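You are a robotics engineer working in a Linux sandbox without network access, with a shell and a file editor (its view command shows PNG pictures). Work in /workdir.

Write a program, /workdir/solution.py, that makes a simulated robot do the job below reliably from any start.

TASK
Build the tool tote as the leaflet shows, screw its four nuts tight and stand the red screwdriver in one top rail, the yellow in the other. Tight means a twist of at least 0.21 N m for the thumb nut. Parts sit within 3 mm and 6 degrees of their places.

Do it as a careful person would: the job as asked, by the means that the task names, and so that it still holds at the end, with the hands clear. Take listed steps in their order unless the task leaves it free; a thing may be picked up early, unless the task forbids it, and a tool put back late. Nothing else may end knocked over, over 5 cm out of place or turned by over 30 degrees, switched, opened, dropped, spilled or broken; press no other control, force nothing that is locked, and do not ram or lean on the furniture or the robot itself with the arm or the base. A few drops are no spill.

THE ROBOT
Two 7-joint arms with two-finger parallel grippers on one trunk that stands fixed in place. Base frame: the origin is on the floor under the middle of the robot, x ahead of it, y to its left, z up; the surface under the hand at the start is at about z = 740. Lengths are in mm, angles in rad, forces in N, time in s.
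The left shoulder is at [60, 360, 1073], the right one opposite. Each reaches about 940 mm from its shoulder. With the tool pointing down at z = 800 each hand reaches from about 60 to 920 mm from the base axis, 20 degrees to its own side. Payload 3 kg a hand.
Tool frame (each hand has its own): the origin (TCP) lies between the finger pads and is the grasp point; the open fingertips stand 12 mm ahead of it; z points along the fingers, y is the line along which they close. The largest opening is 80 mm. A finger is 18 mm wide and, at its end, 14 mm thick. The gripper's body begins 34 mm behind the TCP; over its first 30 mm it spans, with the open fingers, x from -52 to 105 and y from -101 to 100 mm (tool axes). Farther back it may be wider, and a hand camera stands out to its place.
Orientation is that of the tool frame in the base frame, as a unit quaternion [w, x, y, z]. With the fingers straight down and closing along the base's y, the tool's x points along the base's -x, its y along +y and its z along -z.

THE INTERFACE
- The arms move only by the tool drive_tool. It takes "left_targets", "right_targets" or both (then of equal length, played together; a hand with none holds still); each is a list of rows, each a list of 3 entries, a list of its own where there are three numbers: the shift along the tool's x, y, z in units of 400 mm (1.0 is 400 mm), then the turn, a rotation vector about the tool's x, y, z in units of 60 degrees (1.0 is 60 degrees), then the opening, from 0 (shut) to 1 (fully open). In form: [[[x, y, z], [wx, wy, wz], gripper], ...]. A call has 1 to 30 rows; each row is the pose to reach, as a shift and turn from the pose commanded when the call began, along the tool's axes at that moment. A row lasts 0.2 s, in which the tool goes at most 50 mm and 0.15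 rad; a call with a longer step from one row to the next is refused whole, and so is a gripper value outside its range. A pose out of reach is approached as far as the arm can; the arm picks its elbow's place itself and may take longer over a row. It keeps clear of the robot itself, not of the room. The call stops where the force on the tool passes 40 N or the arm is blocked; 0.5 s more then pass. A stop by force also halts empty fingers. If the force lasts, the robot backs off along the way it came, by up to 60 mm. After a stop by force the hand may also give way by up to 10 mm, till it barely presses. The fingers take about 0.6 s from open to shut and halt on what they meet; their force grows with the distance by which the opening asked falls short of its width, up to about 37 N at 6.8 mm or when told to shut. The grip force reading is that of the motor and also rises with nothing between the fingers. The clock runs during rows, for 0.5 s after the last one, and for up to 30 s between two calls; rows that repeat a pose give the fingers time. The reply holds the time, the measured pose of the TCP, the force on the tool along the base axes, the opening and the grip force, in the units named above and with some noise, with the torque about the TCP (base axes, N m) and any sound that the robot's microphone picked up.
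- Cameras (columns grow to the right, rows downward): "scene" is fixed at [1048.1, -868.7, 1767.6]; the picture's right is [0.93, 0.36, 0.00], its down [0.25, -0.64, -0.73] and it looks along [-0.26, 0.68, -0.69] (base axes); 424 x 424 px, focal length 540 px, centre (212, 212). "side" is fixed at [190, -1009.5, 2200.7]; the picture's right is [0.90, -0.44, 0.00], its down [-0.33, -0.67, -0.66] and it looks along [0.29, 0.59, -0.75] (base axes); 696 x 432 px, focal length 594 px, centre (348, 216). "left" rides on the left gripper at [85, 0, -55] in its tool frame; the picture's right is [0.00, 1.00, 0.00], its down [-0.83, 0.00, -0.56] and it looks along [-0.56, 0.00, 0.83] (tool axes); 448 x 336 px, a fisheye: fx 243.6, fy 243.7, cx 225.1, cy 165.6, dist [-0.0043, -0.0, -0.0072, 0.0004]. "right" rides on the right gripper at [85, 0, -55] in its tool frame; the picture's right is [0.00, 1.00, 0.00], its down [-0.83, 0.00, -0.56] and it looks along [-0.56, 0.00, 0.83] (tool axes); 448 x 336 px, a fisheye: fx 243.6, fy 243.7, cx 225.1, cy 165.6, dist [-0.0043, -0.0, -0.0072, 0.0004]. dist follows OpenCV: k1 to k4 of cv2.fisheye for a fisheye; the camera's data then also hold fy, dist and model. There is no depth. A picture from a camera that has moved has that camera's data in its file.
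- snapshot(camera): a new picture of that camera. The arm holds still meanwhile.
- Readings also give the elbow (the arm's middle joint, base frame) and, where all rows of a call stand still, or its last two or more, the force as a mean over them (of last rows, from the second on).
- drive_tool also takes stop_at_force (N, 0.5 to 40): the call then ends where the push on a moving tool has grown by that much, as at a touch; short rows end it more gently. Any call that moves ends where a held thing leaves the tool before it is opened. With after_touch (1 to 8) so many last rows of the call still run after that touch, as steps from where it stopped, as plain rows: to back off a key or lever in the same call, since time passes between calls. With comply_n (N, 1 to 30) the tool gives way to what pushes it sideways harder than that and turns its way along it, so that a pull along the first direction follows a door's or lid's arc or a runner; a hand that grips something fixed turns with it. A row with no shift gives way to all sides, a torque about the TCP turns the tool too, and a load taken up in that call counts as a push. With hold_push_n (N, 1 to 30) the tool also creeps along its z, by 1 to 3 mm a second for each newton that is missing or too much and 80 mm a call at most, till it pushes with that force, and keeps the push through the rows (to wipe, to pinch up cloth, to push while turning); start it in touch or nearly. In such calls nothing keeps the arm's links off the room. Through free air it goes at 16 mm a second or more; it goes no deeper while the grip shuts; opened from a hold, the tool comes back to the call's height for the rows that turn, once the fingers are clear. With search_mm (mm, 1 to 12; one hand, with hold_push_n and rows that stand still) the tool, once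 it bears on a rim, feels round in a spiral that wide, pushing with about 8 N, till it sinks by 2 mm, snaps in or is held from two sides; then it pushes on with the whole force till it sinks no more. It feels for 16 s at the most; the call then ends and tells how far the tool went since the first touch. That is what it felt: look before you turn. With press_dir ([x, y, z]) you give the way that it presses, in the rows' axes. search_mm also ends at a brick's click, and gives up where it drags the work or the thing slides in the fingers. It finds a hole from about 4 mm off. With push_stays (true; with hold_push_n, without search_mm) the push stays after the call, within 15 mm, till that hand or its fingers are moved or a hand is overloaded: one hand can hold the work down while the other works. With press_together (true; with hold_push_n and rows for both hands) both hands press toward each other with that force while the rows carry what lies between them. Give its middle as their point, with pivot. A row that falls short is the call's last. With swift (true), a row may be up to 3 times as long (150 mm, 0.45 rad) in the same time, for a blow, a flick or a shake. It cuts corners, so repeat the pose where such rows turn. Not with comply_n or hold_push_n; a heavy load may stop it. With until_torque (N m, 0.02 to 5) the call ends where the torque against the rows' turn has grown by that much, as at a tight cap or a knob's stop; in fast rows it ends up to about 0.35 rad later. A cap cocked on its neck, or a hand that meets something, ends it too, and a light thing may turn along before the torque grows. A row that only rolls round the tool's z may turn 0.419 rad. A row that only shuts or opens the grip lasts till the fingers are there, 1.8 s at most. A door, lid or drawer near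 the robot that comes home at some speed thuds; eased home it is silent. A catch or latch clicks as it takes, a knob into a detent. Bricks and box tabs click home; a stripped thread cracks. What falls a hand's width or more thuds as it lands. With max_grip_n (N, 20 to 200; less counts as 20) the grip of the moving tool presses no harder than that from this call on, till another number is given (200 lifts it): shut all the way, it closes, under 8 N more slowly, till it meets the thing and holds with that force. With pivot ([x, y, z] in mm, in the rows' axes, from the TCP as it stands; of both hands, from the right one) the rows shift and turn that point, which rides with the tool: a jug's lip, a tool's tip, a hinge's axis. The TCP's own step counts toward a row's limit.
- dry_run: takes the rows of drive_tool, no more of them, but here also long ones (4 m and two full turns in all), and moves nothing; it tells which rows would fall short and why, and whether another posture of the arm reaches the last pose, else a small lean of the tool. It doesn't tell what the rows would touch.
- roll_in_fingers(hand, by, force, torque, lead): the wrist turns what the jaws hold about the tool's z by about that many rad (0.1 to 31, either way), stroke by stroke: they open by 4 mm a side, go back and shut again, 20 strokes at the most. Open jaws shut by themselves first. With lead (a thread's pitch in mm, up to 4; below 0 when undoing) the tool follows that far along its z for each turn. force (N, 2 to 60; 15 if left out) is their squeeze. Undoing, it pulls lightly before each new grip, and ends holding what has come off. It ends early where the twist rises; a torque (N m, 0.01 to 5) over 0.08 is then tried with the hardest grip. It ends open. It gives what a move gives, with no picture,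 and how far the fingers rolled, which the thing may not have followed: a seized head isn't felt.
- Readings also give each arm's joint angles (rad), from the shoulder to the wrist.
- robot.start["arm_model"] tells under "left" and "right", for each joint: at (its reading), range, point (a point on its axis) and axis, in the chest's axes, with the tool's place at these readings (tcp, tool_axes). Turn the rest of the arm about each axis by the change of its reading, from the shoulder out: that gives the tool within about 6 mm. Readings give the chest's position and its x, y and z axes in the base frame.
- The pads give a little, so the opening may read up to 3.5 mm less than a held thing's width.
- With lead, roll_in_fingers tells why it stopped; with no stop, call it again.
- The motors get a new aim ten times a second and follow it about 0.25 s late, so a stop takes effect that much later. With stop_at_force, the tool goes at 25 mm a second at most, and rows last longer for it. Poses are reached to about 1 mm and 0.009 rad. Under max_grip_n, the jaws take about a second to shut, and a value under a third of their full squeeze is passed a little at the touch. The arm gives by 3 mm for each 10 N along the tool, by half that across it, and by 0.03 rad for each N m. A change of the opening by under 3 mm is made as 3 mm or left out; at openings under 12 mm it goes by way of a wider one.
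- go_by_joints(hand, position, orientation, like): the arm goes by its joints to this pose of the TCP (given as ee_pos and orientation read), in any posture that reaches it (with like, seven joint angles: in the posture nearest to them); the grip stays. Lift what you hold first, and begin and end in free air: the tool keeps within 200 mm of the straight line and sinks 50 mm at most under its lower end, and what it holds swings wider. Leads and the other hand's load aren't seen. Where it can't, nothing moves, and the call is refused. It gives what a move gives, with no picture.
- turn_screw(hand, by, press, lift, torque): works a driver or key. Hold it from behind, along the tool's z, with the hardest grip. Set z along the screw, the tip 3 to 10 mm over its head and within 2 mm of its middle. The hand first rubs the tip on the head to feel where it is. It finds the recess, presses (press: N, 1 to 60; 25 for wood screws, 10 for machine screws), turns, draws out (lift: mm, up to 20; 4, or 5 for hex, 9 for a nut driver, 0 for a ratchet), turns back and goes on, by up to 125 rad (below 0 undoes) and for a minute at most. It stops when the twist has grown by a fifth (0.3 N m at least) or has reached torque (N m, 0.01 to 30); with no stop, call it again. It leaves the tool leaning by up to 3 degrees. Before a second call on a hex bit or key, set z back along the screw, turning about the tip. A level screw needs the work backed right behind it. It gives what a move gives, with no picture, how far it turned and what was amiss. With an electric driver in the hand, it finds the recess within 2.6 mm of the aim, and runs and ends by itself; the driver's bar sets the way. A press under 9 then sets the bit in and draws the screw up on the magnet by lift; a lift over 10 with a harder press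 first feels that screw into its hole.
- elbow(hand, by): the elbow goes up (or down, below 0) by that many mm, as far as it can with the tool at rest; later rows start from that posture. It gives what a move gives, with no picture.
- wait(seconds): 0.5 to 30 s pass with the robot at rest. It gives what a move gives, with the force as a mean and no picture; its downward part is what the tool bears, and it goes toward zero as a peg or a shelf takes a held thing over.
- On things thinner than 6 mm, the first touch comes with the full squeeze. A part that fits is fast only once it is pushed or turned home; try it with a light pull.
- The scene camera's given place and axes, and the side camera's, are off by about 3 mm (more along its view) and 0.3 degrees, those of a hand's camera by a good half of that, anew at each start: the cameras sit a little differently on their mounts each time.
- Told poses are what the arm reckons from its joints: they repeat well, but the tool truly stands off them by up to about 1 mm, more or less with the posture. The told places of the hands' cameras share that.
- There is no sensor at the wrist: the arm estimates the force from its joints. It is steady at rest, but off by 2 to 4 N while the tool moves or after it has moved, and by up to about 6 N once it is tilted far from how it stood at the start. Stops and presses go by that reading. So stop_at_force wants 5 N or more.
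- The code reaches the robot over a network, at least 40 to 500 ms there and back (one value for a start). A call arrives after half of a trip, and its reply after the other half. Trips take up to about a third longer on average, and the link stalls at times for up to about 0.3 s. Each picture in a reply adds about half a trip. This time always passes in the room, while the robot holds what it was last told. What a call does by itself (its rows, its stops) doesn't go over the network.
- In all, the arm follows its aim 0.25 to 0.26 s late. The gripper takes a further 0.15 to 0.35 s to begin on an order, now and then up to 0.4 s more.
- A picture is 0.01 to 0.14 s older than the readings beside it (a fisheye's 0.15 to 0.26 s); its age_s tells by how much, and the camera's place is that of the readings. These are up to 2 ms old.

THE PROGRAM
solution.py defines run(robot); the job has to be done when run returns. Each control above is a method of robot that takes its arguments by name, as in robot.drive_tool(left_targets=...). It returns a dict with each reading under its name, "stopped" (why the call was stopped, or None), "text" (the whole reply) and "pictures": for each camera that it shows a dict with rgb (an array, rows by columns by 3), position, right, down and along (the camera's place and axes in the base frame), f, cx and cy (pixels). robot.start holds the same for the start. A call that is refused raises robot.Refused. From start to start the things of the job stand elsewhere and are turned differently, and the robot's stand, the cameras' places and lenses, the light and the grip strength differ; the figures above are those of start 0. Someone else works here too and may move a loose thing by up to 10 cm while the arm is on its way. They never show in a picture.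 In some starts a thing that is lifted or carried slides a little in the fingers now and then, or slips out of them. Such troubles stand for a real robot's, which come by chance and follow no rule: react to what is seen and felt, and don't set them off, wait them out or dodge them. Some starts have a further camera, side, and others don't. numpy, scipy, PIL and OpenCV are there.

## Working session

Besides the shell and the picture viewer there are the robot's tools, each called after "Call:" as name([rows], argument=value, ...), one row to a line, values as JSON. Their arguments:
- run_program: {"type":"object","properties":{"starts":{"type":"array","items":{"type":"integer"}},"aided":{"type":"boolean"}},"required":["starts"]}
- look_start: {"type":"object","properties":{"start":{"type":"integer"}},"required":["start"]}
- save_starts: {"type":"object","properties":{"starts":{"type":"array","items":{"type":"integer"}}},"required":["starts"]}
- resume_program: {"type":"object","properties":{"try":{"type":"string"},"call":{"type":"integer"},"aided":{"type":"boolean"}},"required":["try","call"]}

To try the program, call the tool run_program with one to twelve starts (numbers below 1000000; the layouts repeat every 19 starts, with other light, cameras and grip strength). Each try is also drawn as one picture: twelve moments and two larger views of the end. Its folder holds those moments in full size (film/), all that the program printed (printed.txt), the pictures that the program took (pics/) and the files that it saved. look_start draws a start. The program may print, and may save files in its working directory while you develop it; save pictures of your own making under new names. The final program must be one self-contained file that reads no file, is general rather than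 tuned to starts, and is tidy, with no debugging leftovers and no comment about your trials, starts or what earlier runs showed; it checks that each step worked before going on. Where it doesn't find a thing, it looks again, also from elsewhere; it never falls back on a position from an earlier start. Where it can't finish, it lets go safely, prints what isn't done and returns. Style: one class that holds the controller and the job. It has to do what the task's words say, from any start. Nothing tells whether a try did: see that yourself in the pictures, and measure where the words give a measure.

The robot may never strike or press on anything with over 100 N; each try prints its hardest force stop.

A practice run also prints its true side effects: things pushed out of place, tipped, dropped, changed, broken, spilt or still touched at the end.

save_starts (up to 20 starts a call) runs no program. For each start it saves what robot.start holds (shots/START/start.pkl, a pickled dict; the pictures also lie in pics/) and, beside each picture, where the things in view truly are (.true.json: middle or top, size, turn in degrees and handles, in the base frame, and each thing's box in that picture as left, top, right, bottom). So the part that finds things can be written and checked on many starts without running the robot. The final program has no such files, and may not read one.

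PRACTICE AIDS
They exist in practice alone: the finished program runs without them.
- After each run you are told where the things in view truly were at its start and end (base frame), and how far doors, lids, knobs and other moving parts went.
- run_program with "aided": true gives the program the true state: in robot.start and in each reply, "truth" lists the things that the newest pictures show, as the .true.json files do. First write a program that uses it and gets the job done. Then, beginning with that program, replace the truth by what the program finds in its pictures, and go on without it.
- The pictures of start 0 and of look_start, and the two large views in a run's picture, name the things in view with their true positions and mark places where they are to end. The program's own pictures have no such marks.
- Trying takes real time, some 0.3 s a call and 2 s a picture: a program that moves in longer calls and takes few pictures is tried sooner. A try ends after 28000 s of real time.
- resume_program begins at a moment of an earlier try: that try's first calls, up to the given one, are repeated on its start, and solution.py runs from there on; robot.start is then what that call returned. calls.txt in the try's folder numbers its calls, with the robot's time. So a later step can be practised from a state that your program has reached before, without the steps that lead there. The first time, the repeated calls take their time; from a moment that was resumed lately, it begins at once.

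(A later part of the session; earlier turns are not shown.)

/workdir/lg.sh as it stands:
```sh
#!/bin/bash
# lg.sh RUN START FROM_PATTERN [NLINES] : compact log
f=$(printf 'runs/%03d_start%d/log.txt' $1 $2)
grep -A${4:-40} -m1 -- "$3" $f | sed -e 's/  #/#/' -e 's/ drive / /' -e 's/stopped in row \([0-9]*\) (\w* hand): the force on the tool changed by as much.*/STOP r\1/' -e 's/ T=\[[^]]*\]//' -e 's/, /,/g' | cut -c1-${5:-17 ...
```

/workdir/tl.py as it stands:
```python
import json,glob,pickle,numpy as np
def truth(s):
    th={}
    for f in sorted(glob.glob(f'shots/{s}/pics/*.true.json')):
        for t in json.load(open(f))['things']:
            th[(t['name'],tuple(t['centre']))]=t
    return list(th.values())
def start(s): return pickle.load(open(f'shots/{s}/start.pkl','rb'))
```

```bash
cd /workdir && cat src/70_nuts.py src/80_job.py
```

```text
    # ------------------------------------------------------------ the nuts

    def swing(self, hand, seat):
        """Where the hand has most room to turn a nut: its yaw from the floor's, and the angle clockwise from there."""
        spot, cloud = carry(self.floor @ seat, (0, 0, NUT_GRIP)), above(self.cloud(), TABLE + ROD_TOP + 16)
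        middle = self.bearing(hand, spot) - SIDE[hand] * WRIST_MIDDLE
        runs = itertools.groupby(middle + np.arange(156, -157, -3),
                                 lambda yaw: self.room(hand, tool(spot, yaw), NUT_GAPE, cloud) > 6)
        yaws = max((list(run) for free, run in runs if free), key=len, default=[])
        if len(yaws) < 8 or posture(self.shoulder[hand], tool(spot)).stretch < 1:
            raise Trouble("there is no room to turn a thumb nut")
        return yaws[0] - yaw_of(self.floor), min(yaws[0] - yaws[-1], 150.0)

    def set_nut(self, move):
        """Take a nut, put it on the tip of its rod and give it a first turn under a light push."""
        hand = move.hand
        first, swing = self.swing(hand, move.seat)
        log("swing", first, swing)
        seat = tool(carry(move.seat, move.grasp[:3, 3]), first) @ inv(move.grasp)
        self.bring_over(move, seat)
        for spread in (3, 1, 1):
            goal = self.line_up(hand, seat, KINDS["nut"].entry + 4, spread)
            self.feel(hand, goal, 5)
            self.drive(hand, [self.aim[hand]] * 5, hold_push_n=5)
            log("height nut", round(self.over(hand, goal), 1))
            if self.over(hand, goal) > THREAD + 0.8:
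                self.drive(hand, [self.aim[hand]] * 3, hold_push_n=5, search_mm=4)
                log("height nut", round(self.over(hand, goal), 1))
            if self.over(hand, goal) < THREAD + 0.8:
                break
            self.move(hand, raised(self.aim[hand], 10), step=5, rest=2)
        else:
            raise Trouble("a thumb nut does not go onto its rod")
        self.drive(hand, rolled(self.aim[hand], swing, 8), hold_push_n=5)
        self.held[hand] = None
        self.grip(hand, NUT_GAPE)
        self.aim[hand] = self.tcp(hand)
        self.built.append(SimpleNamespace(kind="nut", seat=raised(seat, THREAD - swing / 360), fast=False))
        self.tighten(hand, self.built[-1], first, swing)

    def come_to_nut(self, nut):
        """Take up the turning of a nut that is on its rod."""
        spot = carry(self.floor @ nut.seat, (0, 0, NUT_GRIP))
        hand = max(HANDS, key=lambda h: posture(self.shoulder[h], tool(spot)).stretch)
        first, swing = self.swing(hand, nut.seat)
        grasp = tool(carry(nut.seat, (0, 0, NUT_GRIP + 1)), first)
        self.opening[hand] = NUT_GAPE
        self.travel(hand, raised(self.floor @ grasp, 50), rest=2)
        self.floor = self.tote_in(self.look(hand), 4)
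        self.move(hand, raised(self.floor @ grasp, 25), step=15)
        if self.feel(hand, self.floor @ grasp, 8):
            raise Trouble("the fingers met something on the way to a thumb nut")
        self.tighten(hand, nut, first, swing)

    def sight_nut(self, hand, nut):
        """See that a nut is as far down its rod as its turns should have taken it."""
        view = self.look(hand)
        self.floor = self.tote_in(view, 2)
        T, quality, _ = fit(SHAPES["nut"], self.floor @ nut.seat, [view], (0.15, 0.15, 2, 0.3, 0.3, 0),
                            [(self.tote(), self.floor)])
        log("nut", round(nut.seat[2, 3] - RAIL_TOP, 2), round((inv(self.floor) @ T)[2, 3] - RAIL_TOP, 2), round(quality, 2))
        if quality < 0.35 or (inv(self.floor @ nut.seat) @ T)[2, 3] > 2:
            raise Trouble("a thumb nut does not go down its rod")

    def tighten(self, hand, nut, first, swing):
        """Turn a nut stroke by stroke, slowly at the end, till it is down and has stood up to the torque twice running."""
        stops, left = 0, 360 * (nut.seat[2, 3] - RAIL_TOP)
        for stroke in itertools.count():
            if stroke % 6 == 0:
                self.sight_nut(hand, nut)
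            start, yaw = yaw_of(self.floor) + first, heading(self.aim[hand])
            centred = tool(carry(self.floor @ nut.seat, (0, 0, NUT_GRIP)), yaw)
            back = [self.aim[hand], centred] + rolled(centred, wrap(yaw - start + 90) - 90, 23)
            self.drive(hand, back + back[-1:] * 2, openings=[NUT_GAPE] * (len(back) + 1) + [0])
            if not 2 * NUT_R - 4 < self.width(hand) < 2 * NUT_R + 2.5:
                raise Trouble("the fingers did not close on a thumb nut")
            tight = float(np.clip(PAD_TORQUE * self.now[hand + "_grip_force"], *TIGHT))
            angle, step, torque = (min(swing, 50), 6, tight) if stops or left < 75 else (min(swing, left - 50), 23, 0.45)
            stopped = self.drive(hand, rolled(self.aim[hand], angle, step), until_torque=torque)
            stops = stops + 1 if stopped else 0
            left -= wrap(start - heading(self.tcp(hand)) - 90) + 90
            log("stroke", stroke, round(left), stops)
            if stops > 1 and left < -30 or stops > 4 or left < -500:       # at the last, the pads have long been slipping
                break
            nut.seat[2, 3] = RAIL_TOP + max(left, 0) / 360
        nut.seat[2, 3] = RAIL_TOP
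        self.let_go(hand)
        self.sight_nut(hand, nut)
        nut.fast = True

    # ------------------------------------------------------------ the steps of the leaflet

    def bring_floor(self):
        """Do the next thing that leads to the floor lying where both hands can work on it, with room around.

        Tells whether there was anything to do.
        """
        if self.drag is None and self.site_cost(self.floor) > (8 if self.drags < 3 else 25):
            self.drag = self.plan_drag()
            if not self.drag and self.site_cost(self.floor) > 25:
                raise Trouble("the floor can't be brought within reach")
        route = self.drag.route if self.drag else [self.floor]
        parts = [p for p in self.small() if self.misplaced(p, route)]
        if self.clear_way(parts, route):
            return True
        shut = [] if self.drag or self.drags > 3 else [test for test in map(self.shut_out, parts) if test(self.floor)]
        freeing = shut and self.plan_drag(parts)
        if freeing and not all(test(freeing.route[-1]) for test in shut):
            self.drag = freeing
        elif parts and self.drag and not self.drag.wary:
            self.drag = self.plan_drag(parts) or self.drag
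            self.drag.wary = True
        elif self.block_home is not None:
            self.return_block(self.kept_free(route))
        elif self.drag:
            drag, self.drag, self.drags, self.pulled_for = self.drag, None, self.drags + 1, []
            self.drag_floor(drag)
        else:
            self.sited = not self.wanted("post")
            return False
        return True

    def go_on_with(self, hand):
        """Take the part in a hand to a free spot, or else to its seat; by way of the other hand if it is held the wrong way."""
        part, keep_off = self.held[hand], self.kept_free([self.floor])
        part.pose = self.tcp(hand) @ part.grasp

        def onward(part, hold):
            aside = part.kind in SMALL and (self.plan_aside(part, keep_off, lambda p: self.handy(p, keep_off), hold)
                                            or self.plan_aside(part, NOTHING, lambda p: True, hold))
            return aside or part.kind == self.due() and self.plan_seat(part, hold)

        move = onward(part, Hold(hand, inv(part.grasp), 0, 0))
        if move and hasattr(move, "seat"):
            (self.set_nut if part.kind == "nut" else self.put_in)(move)
        elif move:
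            self.set_down(hand, move.place)
        else:
            plan = self.plan_hand_over(hand, onward)
            if not plan:
                raise Trouble(f"a {KINDS[part.kind].name} is held the wrong way")
            self.hand_over(hand, plan)

    def rescue(self, part):
        """Take up a part that has fallen over, or make room for that. Tells whether anything could be done."""
        keep_off, ways = self.kept_free([self.floor]), GRASPS[part.kind] + SIDE_GRASPS[part.kind]

        def direct(p):
            move = self.plan_aside(p, keep_off, lambda q: self.handy(q, keep_off)) if p.kind in SMALL else self.plan_seat(p)
            return move and move.cost < 16 and move

        def passed_on(p):
            holds = sorted(self.holds(p, self.cloud(p), ways=ways), key=lambda h: h.cost + h.cramp - (h.hand == "left"))
            return next((hold for hold in holds[:30] if any(takings(p.kind, hold.grasp))), None)

        def free(p):
            return any(hold.cramp < 1.8 for turn in guises(p) for hold in self.holds(p, self.cloud(p), ways=turned(turn, ways)))

        for test, turn in itertools.product((direct, passed_on), guises(part)):
            hold = self.if_at(part, part.pose @ turn, test)
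            if hold:
                self.pick(SimpleNamespace(part=part, hand=hold.hand, grasp=turn @ hold.grasp))
                part.grasp = part.grasp @ turn
                return True
        return any(self.clear_around(part, keep_off, turned(turn, ways)) for turn in guises(part)) or self.slide(part, free)

    def step(self):
        """Do the next thing that is due. Tells whether there was one."""
        for hand in filter(self.held.get, HANDS):
            self.go_on_with(hand)
            return True
        for nut in self.built:
            if not nut.fast:
                self.come_to_nut(nut)
                return True
        if any(fallen(part.pose) and self.rescue(part) for part in self.loose):
            return True
        kind = self.due()
        if not kind:
            return False
        parts = [p for p in self.loose if p.kind == kind]
        move = min(filter(None, map(self.plan_seat, parts)), default=None,
                   key=lambda m: m.cost + apart(m.part.pose, SITE) / 200)
        keep_off = self.kept_free([self.floor])
        easy_post = kind == "post" and move and move.cost < 4
        if len(self.built) > 1 and not self.sited and not easy_post and self.bring_floor():
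            return True
        if kind in DRIVERS and self.block_home is not None:
            self.return_block(keep_off)
        elif move:
            (self.set_nut if kind == "nut" else self.put_in)(move)
        elif not (kind in SMALL and self.put_aside(parts, keep_off, self.plan_seat)
                  or self.make_room(parts, keep_off, self.plan_seat)):
            raise Trouble(f"a {KINDS[kind].name} can't be brought to its place")
        return True

    def take_stock(self):
        """Get the hands clear and find out anew where everything is."""
        suspect = self.aim.get(self.busy)
        if all(self.held.values()):
            self.let_go(self.busy)
        for hand in HANDS:
            self.back_off(hand)
        for hand in sorted(HANDS, key=lambda h: h == self.busy) if self.busy else ():
            self.go_home(hand)
        self.drag, self.sited = None, self.sited and len(self.wanted("short")) < 2
        self.survey(suspect)

    def leave(self):
        """Put back what is still in a hand, and take the hands away."""
        for hand, part in self.held.items():
            try:
                if part:
                    T = raised(part.origin, 30) @ inv(part.grasp)
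                    self.travel(hand, T if self.reaches(hand, T) and T[2, 2] < -0.5 else self.home(hand))
                    self.feel(hand, raised(self.aim[hand], TABLE - self.aim[hand][2, 3]), 6)
                    self.let_go(hand)
                self.back_off(hand)
                self.go_home(hand)
            except (Trouble, self.robot.Refused) as trouble:
                print(f"While leaving: {trouble}.")

    def build(self):
        """Do the job. After any trouble, take stock and go on from there, as long as the work advances."""
        troubles, idle, lost = 0, 0, True
        while troubles < 8 and idle < 25:
            before = sum(p.fast for p in self.built)
            try:
                if lost:
                    self.take_stock()
                lost = False
                checkpoint(self)
                if not self.step():
                    break
            except (Trouble, ValueError, self.robot.Refused) as trouble:
                print(f"Taking stock again: {trouble}.")
                log("TROUBLE", trouble, ">".join(f.name for f in traceback.extract_tb(trouble.__traceback__)))
                troubles, lost = troubles + 1, True
            troubles, idle = (0, 0) if sum(p.fast for p in self.built) > before else (troubles, idle + 1)
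        self.leave()
        self.built = [p for p in self.built if p.fast]
        undone = [f"{len(self.wanted(kind))} x {info.name}" for kind, info in KINDS.items() if self.wanted(kind)]
        print("Not done: " + ", ".join(undone) + "." if undone else "The tote is built.")


def run(robot):
    ToteBuilder(robot).build()
```

```bash
cd /workdir && cat off.py && cat x/drop.txt && ./lg.sh 23 9 "== ck17" 150 | cut -c1-150 | grep -v "^#" | head -90
```

```text
import glob,pickle,json,sys,time
exec(''.join(open(f).read() for f in sorted(glob.glob('/workdir/src/*.py'))))
from tl import truth,start
def svrun(s): return f'runs/{"004" if s<10 else "005"}_start{s}'
CAM_IN_TOOL=np.eye(4); CAM_IN_TOOL[:3,:3]=np.array([[0,1,0],[-.8275,0,-.5614],[-.5614,0,.8275]]).T; CAM_IN_TOOL[:3,3]=(85,0,-55)
def oldview(run,n,mount=np.eye(4)):
    p,l=pickle.load(open(f'{run}/{n}.pkl','rb'))
    v=make_view(p,79.9,mount); v.tool=v.told@inv(CAM_IN_TOOL); return v
def R(n,s): return f'/workdir/runs/{n:03d}_start{s}'
def pv(run,k,mount=np.eye(4)):
    p,cam,l,tr=pickle.load(open(f'{run}/p{k:03d}.pkl','rb'))
    v=make_view(p,l[cam+'_gripper_width'],mount); v.truth=tr; v.cam=cam; v.last=l; v.raw=p['rgb']
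    w,*xyz=l[cam+'_orientation']; v.tool=pose(*l[cam+'_ee_pos']); v.tool[:3,:3]=Rotation.from_quat([*xyz,w]).as_matrix()
    return v
def tpose(t,dyaw=0): return pose(t['centre'][0],t['centre'][1],t['foot_top_z'][0],t['yaw']+dyaw)
def draw(v,items=(),sc=3,others=(),gamma=.8):
    im=cv2.resize((255*(getattr(v,'raw',v.rgb)[:,:,::-1].clip(0,255)/255)**gamma).astype(np.uint8),None,fx=sc,fy=sc,interpolation=cv2.INTER_CUBIC)
    for i,(shape,T) in enumerate(items):
        A=inv(v.pose)@T
        e=seen_edges(v,shape,A,screens_for(v,list(others)+[it for j,it in enumerate(items) if j!=i]))
        for a,b in pixels(v,carry(A,e)):
            a,b=a+.3*(b-a),a+.7*(b-a)
            cv2.line(im,tuple(np.rint(((a+.5)*sc-.5)*16).astype(int)),tuple(np.rint(((b+.5)*sc-.5)*16).astype(int)),(255,0,255),1,cv2.LINE_AA,4)
    return im
def mont(ims,ncol,name='v/a.png'):
    ims=list(ims)
    while len(ims)%ncol: ims.append(ims[0]*0)
    cv2.imwrite('/workdir/'+name,np.vstack([np.hstack(ims[i:i+ncol]) for i in range(0,len(ims),ncol)]))
np.set_printoptions(precision=2,suppress=True,linewidth=170)
class Fake:
    def __init__(s,st): s.start=st
def builder(s=0): return ToteBuilder(Fake(start(s%19)))
if __name__=='__main__':
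    n,s,sc,nc=int(sys.argv[1]),int(sys.argv[2]),float(sys.argv[3]),int(sys.argv[4])
    mont([draw(pv(R(n,s),int(k)),sc=sc) for k in sys.argv[5:]],nc)

COL={'floor':(90,160,210),'post':(60,60,60),'short':(0,150,0),'long':(0,150,0),'divider':(0,110,190),'handle':(200,0,0),'rail':(0,120,255),'nut':(0,0,0),'red':(0,0,255),'yellow':(0,200,230),'rack':(200,200,200),'block':(170,170,170)}
def plot(items,title='',sc=.42,extra=()):
    im=np.full((int(560*sc),int(1240*sc),3),255,np.uint8)
    P=lambda p: np.c_[(660-p[:,1])*sc,(1030-p[:,0])*sc].round().astype(np.int32)
    for y in (360,-360): cv2.circle(im,tuple(P(np.array([[60,y]]))[0].tolist()),int(800*sc),(225,225,225),1)
    cv2.line(im,*[tuple(q) for q in P(np.array([[515,700],[515,-700]])).tolist()],(180,180,180))
    for k,T in sorted(items,key=lambda i:i[0] not in('rack','block','floor')):
        cv2.fillConvexPoly(im,cv2.convexHull(P(carry(T,SKINS[k]))),COL[k])
    for k,T in extra: cv2.polylines(im,[cv2.convexHull(P(carry(T,SKINS[k])))],True,(255,0,255))
    cv2.putText(im,title,(4,14),0,.5,(0,0,0)); im[-1]=0; im[:,-1]=0
    return im
def load(s):
    b=builder(s); b.floor,b.loose,b.stands=pickle.load(open(f'/workdir/x/w{s}.pkl','rb')); return b
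def fk(st,hand,q):
    m=st['arm_model'][hand]; chest=np.eye(4); chest[:3,:3]=np.array(st['chest axes']).T; chest[:3,3]=st['chest position']
    T=chest.copy(); out=[]
    for p,a,at,qq in zip(m['point'],m['axis'],m['at'],q):
        p=np.array(p,float); a=np.array(a,float); out.append((carry(T,p),T[:3,:3]@a))
        T=T@pose(*p)@twist([0,0,0,*np.degrees(a*(qq-at))])@pose(*-p)
    return out,carry(T,m['tcp'])
def ck(n,s,k):
    b=builder(s); b.__dict__.update(pickle.load(open(f'{R(n,s)}/ck{k:02d}.pkl','rb'))[1]); return b
def log(*a): pass
import sys
RNG = np.random.default_rng()
_drive = ToteBuilder.drive
def _drop_drive(self, hand, path, openings=None, **o):
    part = self.held[hand]
    if part and not o and sys._getframe(1).f_code.co_name == 'travel' and sys._getframe(2).f_code.co_name in ('bring_over', 'set_down') \
            and not getattr(self, 'spare', 0) and RNG.uniform() < DROP.get(part.kind, 0):
        k = int(min(len(path), 1 + len(path) * RNG.uniform() ** 1.5))
        self.held[hand] = None; self.spare = 1; w = self.width(hand)
        _drive(self, hand, path[:k + 1], [0.0] * max(0, k - 1) + [min(80, w + 9)] * 2)
        _drive(self, hand, [self.aim[hand]] * 3)
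        raise Trouble(f"a {KINDS[part.kind].name} was dropped at row {k} of {len(path)}")
    return _drive(self, hand, path, openings, **o)
ToteBuilder.drive = _drop_drive
def _build(self):
    troubles, idle, lost = 0, 0, True
    while self.due() != UNTIL:
        before = sum(p.fast for p in self.built)
        try:
            if lost: self.take_stock()
            lost = False
            checkpoint(self)
            if not self.step(): break
        except (Trouble, ValueError, self.robot.Refused) as trouble:
            log("TROUBLE", trouble, ">".join(f.name for f in traceback.extract_tb(trouble.__traceback__)))
            troubles, lost = troubles + 1 + 2 * any(w in str(trouble) for w in ("not all parts", "can't be", "wrong way")), True
        if sum(p.fast for p in self.built) > before: troubles = idle = self.spare = 0
        idle += 1
        if troubles > 3 or idle > 25:
            kind = self.due(); log("TROUBLE GIVING UP", kind)
            if kind == 'post' or any(self.held.values()) or not self.sited: break
            self.built.append(SimpleNamespace(kind=kind, seat=self.wanted(kind)[-1], fast=True)); troubles = idle = self.spare = 0
    self.leave(); print("The run ends at", self.due())
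ToteBuilder.build = _build
== ck17 call 386 t=753.2 built 9 cpu 41
rack [ 2.17 -0.   -0.05 -0.03  0.    0.49] 0.7 [0.29 0.12 0.23 0.08 0.1  0.08]
sight divider [ 2.13 -0.28 -0.05 -0.19 -0.01  0.6 ] 0.76 [0.27 0.28 0.27 0.24 0.1  0.1 ]
rack [-1.23  0.49  0.15 -0.01 -0.03 -0.32] 0.84 [0.27 0.12 0.22 0.09 0.09 0.07]
sight divider [-1.23  0.5   0.23  0.2  -0.03 -0.29] 0.83 [0.26 0.27 0.22 0.23 0.09 0.09]
TROUBLE a divider was dropped at row 3 of 22 _build>step>put_in>bring_over>travel>_drop_drive
tote again [ 0.36  0.08  0.    0.    0.   -0.09] 0.68
seated divider [-0.27 -0.47  2.24  1.29  1.1   0.01] 0.28
find handle [0.4,0.27,0.12,0.12]
board divider 0.33 0.95
board divider 0.43 0.76
board handle 0.58 0.96
find rail [0.99,0.71]
find nut [1.02,0.94,0.99,0.66]
find red [0.1]
find yellow [0.16]
== ck18 call 434 t=834.2 built 9 cpu 50
rack [-0.1   0.29  0.03 -0.03  0.02 -0.1 ] 0.59 [0.27 0.14 0.24 0.08 0.1  0.08]
sight divider [-0.11  0.18  0.09 -0.15  0.02 -0.05] 0.49 [0.23 0.3  0.29 0.25 0.09 0.16]
rack [ 0.14  0.13  0.07 -0.02 -0.   -0.02] 0.44 [0.28 0.15 0.27 0.1  0.1  0.1 ]
sight divider [ 0.16 -0.17  0.14 -0.21 -0.02 -0.05] 0.44 [0.24 0.32 0.26 0.26 0.09 0.16]
tote left [-0.02  0.17 -0.12 -0.08  0.06  0.16] 0.7 [0.05 0.07 0.07 0.05 0.05 0.03]
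tote right [ 0.65  0.4  -0.37 -0.25 -0.08 -0.33] 0.83 [0.14 0.09 0.1  0.07 0.05 0.03]
held divider [-0.01 -0.24  3.13 -0.22  3.5   0.38] 0.37 [0.21 0.08 0.16 0.31 0.18 0.14]
held divider [ 0.01 -0.24  3.12 -0.23  3.53  0.39] 0.39 [0.21 0.08 0.16 0.3  0.18 0.14]
miss 4.49 20.3
tote left [-0.15 -0.01 -0.01  0.06 -0.04 -0.05] 0.67 [0.05 0.06 0.06 0.04 0.05 0.03]
tote right [ 0.78  0.49 -0.19 -0.27  0.06 -0.28] 0.84 [0.16 0.11 0.14 0.07 0.07 0.04]
held divider [-0.68  0.83 -0.31 -0.23  1.66  0.19] 0.39 [0.18 0.1  0.15 0.21 0.18 0.2 ]
held divider [10.61  0.1  -3.43 -0.13 -3.15  0.35] 0.41 [0.18 0.08 0.15 0.25 0.18 0.17]
miss 1.47 -0.3
height divider 0 74.3
tote left [ 0.06 -0.28  0.23 -0.1   0.    0.04] 0.69 [0.05 0.07 0.06 0.04 0.05 0.03]
tote right [ 0.44  0.78 -0.58 -0.21  0.06 -0.3 ] 0.85 [0.15 0.11 0.14 0.07 0.07 0.04]
held divider [ 0.23 -0.76 -0.34 -0.43  1.05 -0.06] 0.33 [0.18 0.15 0.15 0.21 0.17 0.3 ]
held divider [11.44 -0.3  -3.96 -0.62 -2.54  0.54] 0.41 [0.18 0.09 0.15 0.23 0.18 0.18]
miss 1.48 -0.2
height divider 1 73.3
tote left [-0.1   0.12 -0.08 -0.08  0.05 -0.01] 0.68 [0.05 0.07 0.06 0.04 0.04 0.03]
tote right [ 0.53  0.67 -0.64 -0.16 -0.01 -0.29] 0.86 [0.16 0.11 0.14 0.07 0.07 0.04]
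held divider [ 0.11 -0.01 -2.56 -0.1   0.27  0.25] 0.38 [0.17 0.1  0.23 0.2  0.33 0.19]
held divider [10.7   0.34 -4.06 -0.29 -1.31  0.54] 0.43 [0.18 0.07 0.15 0.25 0.17 0.13]
miss 0.47 2.7
tote left [-0.15 -0.24  0.07 -0.05  0.01  0.02] 0.69 [0.05 0.07 0.06 0.04 0.04 0.03]
tote right [ 0.66  0.86 -0.69 -0.13 -0.01 -0.3 ] 0.86 [0.15 0.11 0.13 0.07 0.07 0.04]
held divider [-0.35  0.5  -0.64 -0.55 -1.12  0.47] 0.42 [0.19 0.08 0.14 0.2  0.21 0.15]
held divider [10.09  0.51 -1.26 -0.93 -1.85  0.21] 0.46 [0.2  0.06 0.15 0.15 0.18 0.12]
miss 1.95 1.3
tote left [ 0.32  0.32 -0.04  0.03  0.    0.  ] 0.69 [0.05 0.07 0.06 0.04 0.04 0.03]
tote right [ 0.33  0.57 -0.64 -0.15 -0.01 -0.31] 0.86 [0.15 0.11 0.14 0.07 0.07 0.04]
held divider [ 0.63 -0.13 -0.34 -0.39  0.1  -0.01] 0.4 [0.19 0.13 0.15 0.19 0.19 0.26]
held divider [ 0.97 -0.18 -0.01 -0.46 -1.76  0.1 ] 0.38 [0.17 0.15 0.15 0.18 0.21 0.28]
miss 0.82 0.0
```

```bash
cd /workdir && cat src/dev.txt && cat src/30_vision.py src/35_find.py && ./lg.sh 23 9 "== ck18" 24 | cut -c1-140
```

```text
# ======================================================================= dev
import builtins, pickle, time, traceback
np.set_printoptions(precision=2, suppress=True, linewidth=200)
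LOG = open('log.txt', 'w')
def log(*a): builtins.print(*a, file=LOG, flush=True)
class Spy:
    def __init__(s, robot): s.r = robot; s.start = robot.start; s.Refused = robot.Refused; s.n = 0; s.last = robot.start; s.truth = {}; s.k = 0
    def __getattr__(s, name):
        def call(**kw):
            r = getattr(s.r, name)(**kw); s.n += 1
            if name == 'snapshot':
                cam = kw['camera']
                pickle.dump((r['pictures'][cam], cam, {k: v for k, v in s.last.items() if k not in ('pictures', 'arm_model')}, r.get('truth')), open(f'p{s.k:03d}.pkl', 'wb'))
                log(f'  #{s.n} pic {s.k} {cam}'); s.k += 1; s.shot = r
                return r
            if name == 'dry_run': return r
            s.last = r
            h = kw.get('hand') or ('left' if 'left_targets' in kw else 'right')
            extra = [l for l in r['text'].split('\n') if not l.startswith(('left', 'right', 'time_s', 'chest', 'truth')) or ' hand ' in l]
            o = {k: (len(v) if k.endswith('targets') else v) for k, v in kw.items() if k != 'hand'}
            log(f"  #{s.n} t={r['time_s']} {name[:5]} {h[0]} {list(o.values())} p={r[h+'_ee_pos']} F={r[h+'_wrist_force']} T={r[h+'_torque']} w={r[h+'_gripper_width']} g={r[h+'_grip_force']}", r['stopped'] or '', *extra)
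            return r
        return call
# ---------------------------------------------------------------- pictures and edge fits

def make_view(picture, opening, mount):
    """A hand camera's picture with its pose; mount corrects the pose that came with it."""
    told = np.eye(4)
    told[:3, :3] = np.array([picture["right"], picture["down"], picture["along"]], float).T
    told[:3, 3] = picture["position"]
    view = SimpleNamespace(rgb=cv2.GaussianBlur(np.asarray(picture["rgb"], np.float32), (0, 0), 0.6),
                           told=told, pose=told @ mount, tool=told @ inv(CAMERA), hand=solid(PALM + fingers(opening)),
                           focal=np.array([picture["f"], picture["fy"]]), dist=np.array(picture["dist"], float),
                           centre=np.array([picture["cx"], picture["cy"]]))
    view.white = table_colour(view)
    return view


def pixels(view, q):
    """Where points given in the camera's frame lie in its fisheye picture."""
    r = np.hypot(q[..., 0], q[..., 1]) + 1e-9
    t = np.arctan2(r, q[..., 2])
    k, t2 = view.dist, t * t
    bent = t * (1 + t2 * (k[0] + t2 * (k[1] + t2 * (k[2] + t2 * k[3]))))
    return view.centre + view.focal * q[..., :2] * (bent / r)[..., None]


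def in_picture(view, uv, margin=4):
    h, w = view.rgb.shape[:2]
    return ((uv > margin) & (uv < (w - 1 - margin, h - 1 - margin))).all(-1) & \
        (np.linalg.norm(uv - view.centre, axis=-1) < 252 - margin)


def colours(view, uv):
    uv = uv.astype(np.float32)
    flat = uv.reshape(len(uv), -1, 2)
    return cv2.remap(view.rgb, flat, None, cv2.INTER_CUBIC, borderMode=cv2.BORDER_REPLICATE).reshape(*uv.shape[:-1], 3)


def unhidden(shape, T, screens):
    """The edge pieces of a shape at T that nothing hides; all poses are in the camera's frame."""
    eye = inv(T)[:3, 3]
    edges = [shape.edges]
    for x, y, z0, z1, r0, r1 in shape.rounds:
        to_eye = eye[:2] - (x, y)
        cosine = (r0 + (r1 - r0) * (eye[2] - z0) / (z1 - z0)) / (np.hypot(*to_eye) + 1e-6)
        for side in (1, -1) if abs(cosine) < 1 else ():
            a = np.arctan2(to_eye[1], to_eye[0]) + side * np.arccos(cosine)
            ends = [(x + r * np.cos(a), y + r * np.sin(a), z) for z, r in ((z0, r0), (z1, r1))]
            edges.append(np.array(line(*ends, 4)))
    edges = np.concatenate(edges)
    for other, place, grow in [(shape, T, -0.15)] + screens:
        local = inv(place) @ T
        inner = edges[:, :1] + (edges[:, 1:] - edges[:, :1]) * np.array([[0.1], [0.9]])
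        hidden = screened(other, inv(place)[:3, 3], carry(local, inner).reshape(-1, 3), grow)
        edges = edges[~hidden.reshape(-1, 2).any(1)]
    return edges


def seen_edges(view, shape, T, screens):
    """The edge pieces that the view shows of a shape at T."""
    edges = unhidden(shape, T, screens)
    uv = pixels(view, carry(T, edges))
    return edges[in_picture(view, uv).all(1) & (np.linalg.norm(uv[:, 1] - uv[:, 0], axis=1) > 1)]


def edge_profiles(terms, x, sigma, span):
    """Edge strength across each edge piece, every half pixel, and how the piece moves with x."""
    offsets = np.arange(-2 * span - 1, 2 * span + 2) / 2
    strength, slopes = [], []
    for view, shape, place, screens in terms:
        T = place(x)
        edges = seen_edges(view, shape, T, screens)
        if not len(edges):
            continue
        middle = edges.mean(1)
        run = pixels(view, carry(T, edges[:, :1] + (edges[:, 1:] - edges[:, :1]) * np.linspace(.15, .85, 5)[:, None]))
        across = unit(run[:, -1] - run[:, 0])[:, ::-1] * (1, -1)
        profile = colours(view, run[:, :, None] + offsets[:, None] * across[:, None, None]).mean(1)
        step = np.linalg.norm(profile[:, 2:] - profile[:, :-2], axis=2)
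        strength.append(step / np.sqrt(profile.mean((1, 2)).clip(0) + 20)[:, None])
        slope = np.zeros((len(edges), len(x)))
        for i in np.flatnonzero(sigma):
            moved = pixels(view, carry(place(x + 0.01 * np.eye(len(x))[i]), middle))
            slope[:, i] = 100 * ((moved - run[:, 2]) * across).sum(1)
        slopes.append(slope)
    if not strength:
        return np.zeros((0, len(offsets) - 2)), np.zeros((0, len(x)))
    return np.concatenate(strength), np.concatenate(slopes)


def best_shift(strength, slopes, sigma):
    """The change of the parameters that puts most edge pieces on edges of the picture."""
    rng = np.random.default_rng(0)
    worth = (strength ** 2 / (strength ** 2 + 1)).astype(np.float32)
    last = worth.shape[1] - 1
    rows = np.arange(len(worth))[:, None]
    speed = np.sqrt((slopes ** 2).mean(0)) + 1e-6
    trials = rng.normal(size=(2000, len(sigma))) * sigma
    for blur in (2.0, 1.0, 0.5, 0.3):
        soft = cv2.GaussianBlur(worth, (0, 0), 2 * blur, sigmaY=1e-3)
        at = np.clip(np.rint(2 * slopes @ trials.T + last / 2), 0, last).astype(int)
        score = soft[rows, at].mean(0) - 0.002 * ((trials / (sigma + 1e-9)) ** 2).sum(1)
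        best = trials[np.argsort(-score)[:40]]
        spread = np.minimum(0.5 * sigma, 0.8 * blur / speed)
        trials = np.r_[best, np.repeat(best, 25, 0) + rng.normal(size=(1000, len(sigma))) * spread]
    return best[0]


def align(terms, sigma):
    """Fit parameters of prior spread sigma so that model edges lie on picture edges.

    A term is (view, shape, place, screens), where place(x) is the shape's pose in the camera's frame.
    Gives the parameters, the share of edge pieces that were found, and the spread that is left.
    """
    sigma = np.array(sigma, float)
    x = np.zeros(len(sigma))
    prior = np.diag(1 / (sigma ** 2 + 1e-10))
    strength, slopes = edge_profiles(terms, x, sigma, 1)
    if len(strength) < 6:
        return x, 0.0, sigma
    span = int(np.clip(2.5 * np.percentile(np.linalg.norm(slopes * sigma, axis=1), 90), 3, 40))
    for size, share in ((span, 1.0), (4, min(1.0, 1.5 / span))):
        strength, slopes = edge_profiles(terms, x, sigma, size)
        if len(strength):
            x = x + best_shift(strength, slopes, sigma * share)
    for width in (1.2, 0.8, 0.6):
        strength, slopes = edge_profiles(terms, x, sigma, 3)
        if len(strength) < 6:
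            return x, 0.0, sigma
        left, mid, right = strength[:, :-2], strength[:, 1:-1], strength[:, 2:]
        offset = np.arange(-5, 6) / 2 + 0.25 * (left - right) / np.minimum(left + right - 2 * mid, -1e-6)
        peak = np.where((mid >= left) & (mid > right), mid, 0)
        pick = np.arange(len(peak)), np.argmax(peak * np.exp(-np.minimum((offset / (2 * width)) ** 2, 50)), 1)
        offset, peak = np.where(peak[pick] > 0, offset[pick], 9), peak[pick]
        change = np.zeros(len(x))
        for _ in range(6):
            miss = offset - slopes @ change
            weight = peak ** 2 / (peak ** 2 + 1) / (1 + (miss / width) ** 2) ** 2 / 0.5 ** 2
            normal = slopes.T @ (slopes * weight[:, None]) + prior
            change = np.linalg.solve(normal, slopes.T @ (weight * offset) - prior @ x)
        x = x + change
    found = (np.abs(miss) < 0.8) * peak ** 2 / (peak ** 2 + 0.25)
    return x, float(found.mean()), np.sqrt(np.diag(np.linalg.inv(normal)))


def screens_for(view, others):
    """The view's own hand and the other (shape, pose) pairs as things that hide, in the camera's frame."""
    to_camera = inv(view.pose)
    return [(view.hand, to_camera @ view.tool, 2.0)] + [(shape, to_camera @ T, 0.8) for shape, T in others]


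def fit_all(placed, views, sigma, others=(), frame=None):
    """Refine (shape, pose) pairs as one rigid body; sigma is along and about the frame's axes, or the first one's.

    Gives the first one's new pose, the share of edge pieces that were found, and the spread that is left.
    """
    frame = placed[0][1] if frame is None else frame
    terms = [(v, shape, lambda x, A=inv(v.pose) @ frame, B=inv(frame) @ T: A @ twist(x) @ B,
              screens_for(v, [*others, *placed[:i], *placed[i + 1:]]))
             for v in views for i, (shape, T) in enumerate(placed)]
    x, quality, spread = align(terms, sigma)
    return frame @ twist(x) @ inv(frame) @ placed[0][1], quality, spread


def fit(shape, T, views, sigma, others=(), frame=None):
    return fit_all([(shape, T)], views, sigma, others, frame)


# ---------------------------------------------------------------- finding parts in plan views

CELL, LAYER = 2.0, 7.0


def tint(rgb, colour):
    """Where a picture, in which the table is (1, 1, 1), has the colour."""
    r, g, b = np.moveaxis(rgb, -1, 0)
    if colour == "green":
        return g > 1.25 * r
    if colour == "red":
        return r > 2.2 * g
    if colour == "yellow":
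        return (g > 2.8 * b) & (g > 0.72 * r)
    if colour == "wood":
        return (r > 1.3 * b) & (r > g) & (r < 2.2 * g)
    return (colour == "black") & (np.maximum(np.abs(r - g), np.abs(b - g)) < 0.1 + 0.1 * g) & (g < 0.55)


def seen_on(view, points):
    """The colours, with the table as white, that the view shows at a grid of points, and where it sees them."""
    uv = pixels(view, carry(inv(view.pose), points))
    few = points[::4, ::4]
    hidden = screened(view.hand, LENS, carry(inv(view.tool), few.reshape(-1, 3)), 4).reshape(few.shape[:2])
    hidden = np.kron(hidden, np.ones((4, 4), bool))[:uv.shape[0], :uv.shape[1]]
    return colours(view, uv) / view.white, in_picture(view, uv) & ~hidden


def table_colour(view):
    points = np.stack(np.meshgrid(np.arange(540, 920, 8.0), np.arange(-480, 560, 8.0), TABLE), -1)[:, :, 0]
    view.white = 1.0
    rgb, ok = seen_on(view, points)
    rgb = rgb[ok] if ok.sum() > 50 else view.rgb.reshape(-1, 3)
    colourful = np.ptp(rgb, axis=1) / (rgb.sum(1) + 1) - rgb.sum(1) / 8000
    return np.median(rgb[colourful <= np.percentile(colourful, 30)], 0) + 1


def plan_view(views, xs, ys, z, colour):
    """Over a level plane: the edges that the views agree on, as doubled directions, and the colour's share."""
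    points = np.stack(np.meshgrid(xs, ys, z, indexing="ij"), -1)[:, :, 0]
    total = np.zeros((len(xs), len(ys), 3), np.float32)
    weights = np.full((len(xs), len(ys), 1), 1e-3, np.float32)
    for view in views:
        eye = view.pose[:3, 3]
        near = np.ix_(np.abs(xs - eye[0]) < 560, np.abs(ys - eye[1]) < 400)
        if min(points[near].shape[:2]) < 4 or eye[2] < z + 20:
            continue
        rgb, ok = seen_on(view, points[near])
        tone = np.sqrt(rgb.clip(0)).astype(np.float32)
        dx, dy = cv2.Sobel(tone, -1, 0, 1), cv2.Sobel(tone, -1, 1, 0)
        power = (dx ** 2 + dy ** 2).sum(2) + 0.4 ** 2
        field = np.dstack([(dx ** 2 - dy ** 2).sum(2) / power, 2 * (dx * dy).sum(2) / power, tint(rgb, colour)])
        weight = cv2.erode(ok.astype(np.float32), None) * (250 / np.linalg.norm(points[near] - eye, axis=2)) ** 3
        total[near] += field * weight[..., None]
        weights[near] += weight[..., None]
    return cv2.GaussianBlur(total / weights, (0, 0), 0.7)


def stencil(shape, top, yaw, half):
    """What plan_view shows around a shape whose top face lies in the plane."""
    out = np.zeros((2 * half + 1, 2 * half + 1, 3), np.float32)
    edges = carry(pose(yaw=yaw), shape.edges[(np.abs(shape.edges[:, :, 2] - top) < 0.1).all(1)])[:, :, :2]
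    run = edges[:, 1] - edges[:, 0]
    angle, length = 2 * np.arctan2(run[:, 0], -run[:, 1]), np.linalg.norm(run, axis=1)
    for share in np.linspace(0.0625, 0.9375, 8):
        i, j = np.rint((edges[:, 0] + share * run) / CELL + half).astype(int).T
        np.add.at(out[:, :, :2], (i, j), np.c_[np.cos(angle), np.sin(angle)] * length[:, None] / length.sum() / 8)
    cells = CELL * np.arange(-half, half + 1)
    grid = np.stack(np.meshgrid(cells, cells, top - 0.1, indexing="ij"), -1).reshape(-1, 3)
    gap = distance(shape, carry(pose(yaw=-yaw), grid)).reshape(out.shape[:2])
    inside, around = gap == 0, (gap > 3) & (gap < 9)
    out[:, :, 2] = 0.5 * (inside / inside.sum() - around / around.sum())
    return out


def candidates(views, shape, info, area, count):
    """The likeliest (score, pose) pairs for a shape that stands on the table."""
    radius = np.linalg.norm(skin(shape, 7)[:, :2], axis=1).max()
    half = int(radius / CELL) + 6
    xs, ys = (np.arange(lo - half * CELL, hi + half * CELL, CELL) for lo, hi in area)
    field = plan_view(views, xs, ys, TABLE + info.foot + info.level, info.colour)
    best, turn = -9.0, 0.0
    for yaw in np.arange(0, min(info.turn, 180) or 1, max(2.5, 210 / radius)):
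        score = cv2.matchTemplate(field, stencil(shape, info.level, yaw, half), cv2.TM_CCORR)
        best, turn = np.maximum(best, score), np.where(score > best, yaw, turn)
    found = []
    for _ in range(count):
        i, j = np.unravel_index(best.argmax(), best.shape)
        found.append((float(best[i, j]), pose(xs[i + half], ys[j + half], TABLE + info.foot, turn[i, j])))
        cv2.circle(best, (int(j), int(i)), int(min(1.5 * radius, 40) / CELL), -9.0, -1)
    return found


def edge_volume(views, xs, ys, layers, colour, known):
    """Plan views at many heights, on every second cell, blank at the known points.

    The channels are the edges in eight directions, the colour's share, and that share negated.
    """
    volume = np.zeros((10, layers, len(xs[::2]), len(ys[::2])), np.int8)
    angles = np.arange(8) * np.pi / 4
    for k in range(layers):
        field = plan_view(views, xs, ys, TABLE + k * LAYER, colour)
        edges = cv2.dilate((field[..., :2] @ [np.cos(angles), np.sin(angles)]).astype(np.float32), None)
        taken = np.zeros(field.shape[:2], np.uint8)
        cells = np.rint((known[np.abs(known[:, 2] - TABLE - k * LAYER) < LAYER, :2] - (xs[0], ys[0])) / CELL).astype(int)
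        taken[tuple(cells[((cells >= 0) & (cells < taken.shape)).all(1)].T)] = 1
        layer = np.dstack([edges, field[..., 2], -field[..., 2]]) * (cv2.dilate(taken, np.ones((5, 5))) == 0)[..., None]
        volume[:, k] = np.moveaxis(120 * layer[::2, ::2], -1, 0)
    return volume


def probes(kind, T):
    """What a part at T shows from above: pieces of its edges, and points inside and outside of its outline."""
    shape, points = SHAPES[kind], carry(T, SKINS[kind])
    middle = points.mean(0)
    eye = inv(pose(*middle + 400 * UP) @ tool((0, 0, 0))) @ T
    edges = carry(T, unhidden(shape, eye, []))
    run = edges[:, 1] - edges[:, 0]
    edges = edges[np.linalg.norm(run[:, :2], axis=1) > np.abs(run[:, 2]) / 2]
    edges = edges[np.linspace(0, len(edges) - 1, 40).astype(int)]
    inside = middle + 0.8 * (points[np.linspace(0, len(points) - 1, 10).astype(int)] - middle)
    outside = edges[:, 0] + 10 * unit(edges[:, 0] - middle)
    outside = outside[np.argsort(-distance(shape, carry(inv(T), outside)))[:20:2]]
    return edges, inside, outside


def search(views, kind, area, feet, known, count):
    """The likeliest poses for a part that may lie anyhow, with its lowest point at one of these heights."""
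    radius = np.linalg.norm(np.ptp(SKINS[kind], axis=0)) / 2
    half = int((radius + 12) / CELL / 2) + 1
    xs, ys = (np.arange(lo - 2 * half * CELL, hi + 2 * half * CELL, CELL) for lo, hi in area)
    layers = int(min(max(feet) + 2 * radius, 160) / LAYER) + 2
    volume = edge_volume(views, xs, ys, layers, KINDS[kind].colour, known)
    windows = np.lib.stride_tricks.sliding_window_view(volume, np.array(volume.shape[2:]) - 2 * half, (2, 3))
    found = []
    for T in attitudes(kind):
        edges, inside, outside = probes(kind, T)
        for yaw in np.arange(0, 360, 500 / radius):
            turned_edges = carry(pose(yaw=yaw), edges)
            run = turned_edges[:, 1] - turned_edges[:, 0]
            channel = np.r_[np.rint(np.arctan2(run[:, 0], -run[:, 1]) * 8 / np.pi).astype(int) % 8, [8] * 10, [9] * 10]
            points = np.r_[turned_edges.mean(1), carry(pose(yaw=yaw), np.r_[inside, outside])]
            i, j = np.rint(points[:, :2] / CELL / 2 + half).astype(int).T
            for foot in feet:
                k = np.rint((points[:, 2] + foot) / LAYER).astype(int).clip(0)
                if k.max() < layers:
                    score = windows[channel, k, i, j].sum(0, dtype=np.int16)
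                    a, b = np.unravel_index(score.argmax(), score.shape)
                    found.append((score[a, b], pose(xs[2 * (a + half)], ys[2 * (b + half)], TABLE + foot, yaw) @ T))
    best = []
    for _, T in sorted(found, key=lambda f: -f[0])[:3000]:
        near = [P for P in best if apart(middle_of(kind, P), middle_of(kind, T)) < 25]
        if len(near) < 6 and len(best) < count and all(mismatch(kind, P, T) > 7 for P in near):
            best.append(T)
    return best


def nearest_views(views, kind, T, count=3):
    """The nearest views that show most of a part at T."""
    points = carry(T, SKINS[kind][::len(SKINS[kind]) // 30 + 1])

    def shown(view):
        free = ~screened(view.hand, LENS, carry(inv(view.tool), points), 2)
        return (free & in_picture(view, pixels(view, carry(inv(view.pose), points)))).mean()

    return sorted([v for v in views if shown(v) > 0.5], key=lambda v: np.linalg.norm(v.pose[:3, 3] - T[:3, 3]))[:count]


def colour_share(views, kind, T, others):
    """How much of a part at T shows in the part's colour, where the other (shape, pose) pairs don't hide it."""
    middle = SKINS[kind].mean(0)
    points, matches = carry(T, middle + 0.85 * (SKINS[kind][::3] - middle)), []
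    for view in views:
        q = carry(inv(view.pose), points)
        free = in_picture(view, pixels(view, q))
        for shape, place, grow in screens_for(view, others):
            free &= ~screened(shape, inv(place)[:3, 3], carry(inv(place), q), grow + 2)
        matches += tint(colours(view, pixels(view, q))[free] / view.white, KINDS[kind].colour).tolist()
    return sum(matches) / (len(matches) + 1)


== ck18 call 434 t=834.2 built 9 cpu 50
#435 t=846.3 r [14] p=[430.6,-481.5,1047.4] F=[1.6,-0.3,-0.6] w=79.9 g=0.0 
#436 t=849.9 l [14] p=[660.9,552.3,922.3] F=[-2.3,0.0,-0.4] w=28.1 g=0.2 
#437 pic 131 left
rack [-0.1   0.29  0.03 -0.03  0.02 -0.1 ] 0.59 [0.27 0.14 0.24 0.08 0.1  0.08]
sight divider [-0.11  0.18  0.09 -0.15  0.02 -0.05] 0.49 [0.23 0.3  0.29 0.25 0.09 0.16]
#438 t=852.2 l [5] p=[660.9,552.3,856.2] F=[-0.7,-0.6,0.8] w=28.1 g=0.1 
#439 pic 132 left
rack [ 0.14  0.13  0.07 -0.02 -0.   -0.02] 0.44 [0.28 0.15 0.27 0.1  0.1  0.1 ]
sight divider [ 0.16 -0.17  0.14 -0.21 -0.02 -0.05] 0.44 [0.24 0.32 0.26 0.26 0.09 0.16]
#440 t=853.9 l [1] p=[661.1,552.3,840.1] F=[-1.5,-1.0,0.4] w=28.1 g=0.1 
#441 t=857.0 l [12,np.int64(8)] p=[661.2,552.6,811.9] F=[-0.9,0.1,-0.9] w=28.1 g=0.1 
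#442 t=858.6 l [2] p=[661.1,552.6,812.0] F=[-1.1,0.2,-0.6] w=6.2 g=22.2 
#443 t=860.0 l [3] p=[661.2,552.0,833.9] F=[-0.4,0.6,-0.9] w=6.2 g=22.2 
#444 t=865.0 l [20] p=[596.6,37.1,919.3] F=[-1.6,0.0,-0.3] w=6.2 g=21.8 
#445 t=866.5 l [3] p=[596.7,37.4,923.4] F=[-1.1,-0.6,-1.2] w=6.2 g=22.4 
#446 t=870.9 r [18] p=[619.0,-192.8,939.9] F=[-0.1,-0.5,2.2] w=79.9 g=0.1 
#447 pic 133 left
tote left [-0.02  0.17 -0.12 -0.08  0.06  0.16] 0.7 [0.05 0.07 0.07 0.05 0.05 0.03]
#448 pic 134 right
tote right [ 0.65  0.4  -0.37 -0.25 -0.08 -0.33] 0.83 [0.14 0.09 0.1  0.07 0.05 0.03]
held divider [-0.01 -0.24  3.13 -0.22  3.5   0.38] 0.37 [0.21 0.08 0.16 0.31 0.18 0.14]
held divider [ 0.01 -0.24  3.12 -0.23  3.53  0.39] 0.39 [0.21 0.08 0.16 0.3  0.18 0.14]
miss 4.49 20.3
#449 t=873.3 l [2] p=[596.9,37.9,921.8] F=[-0.7,-0.4,-1.3] w=6.2 g=21.5 
```

```bash
cd /workdir && python off.py 23 9 1.6 2 131 132 133 134
```

```text
(no output)
```

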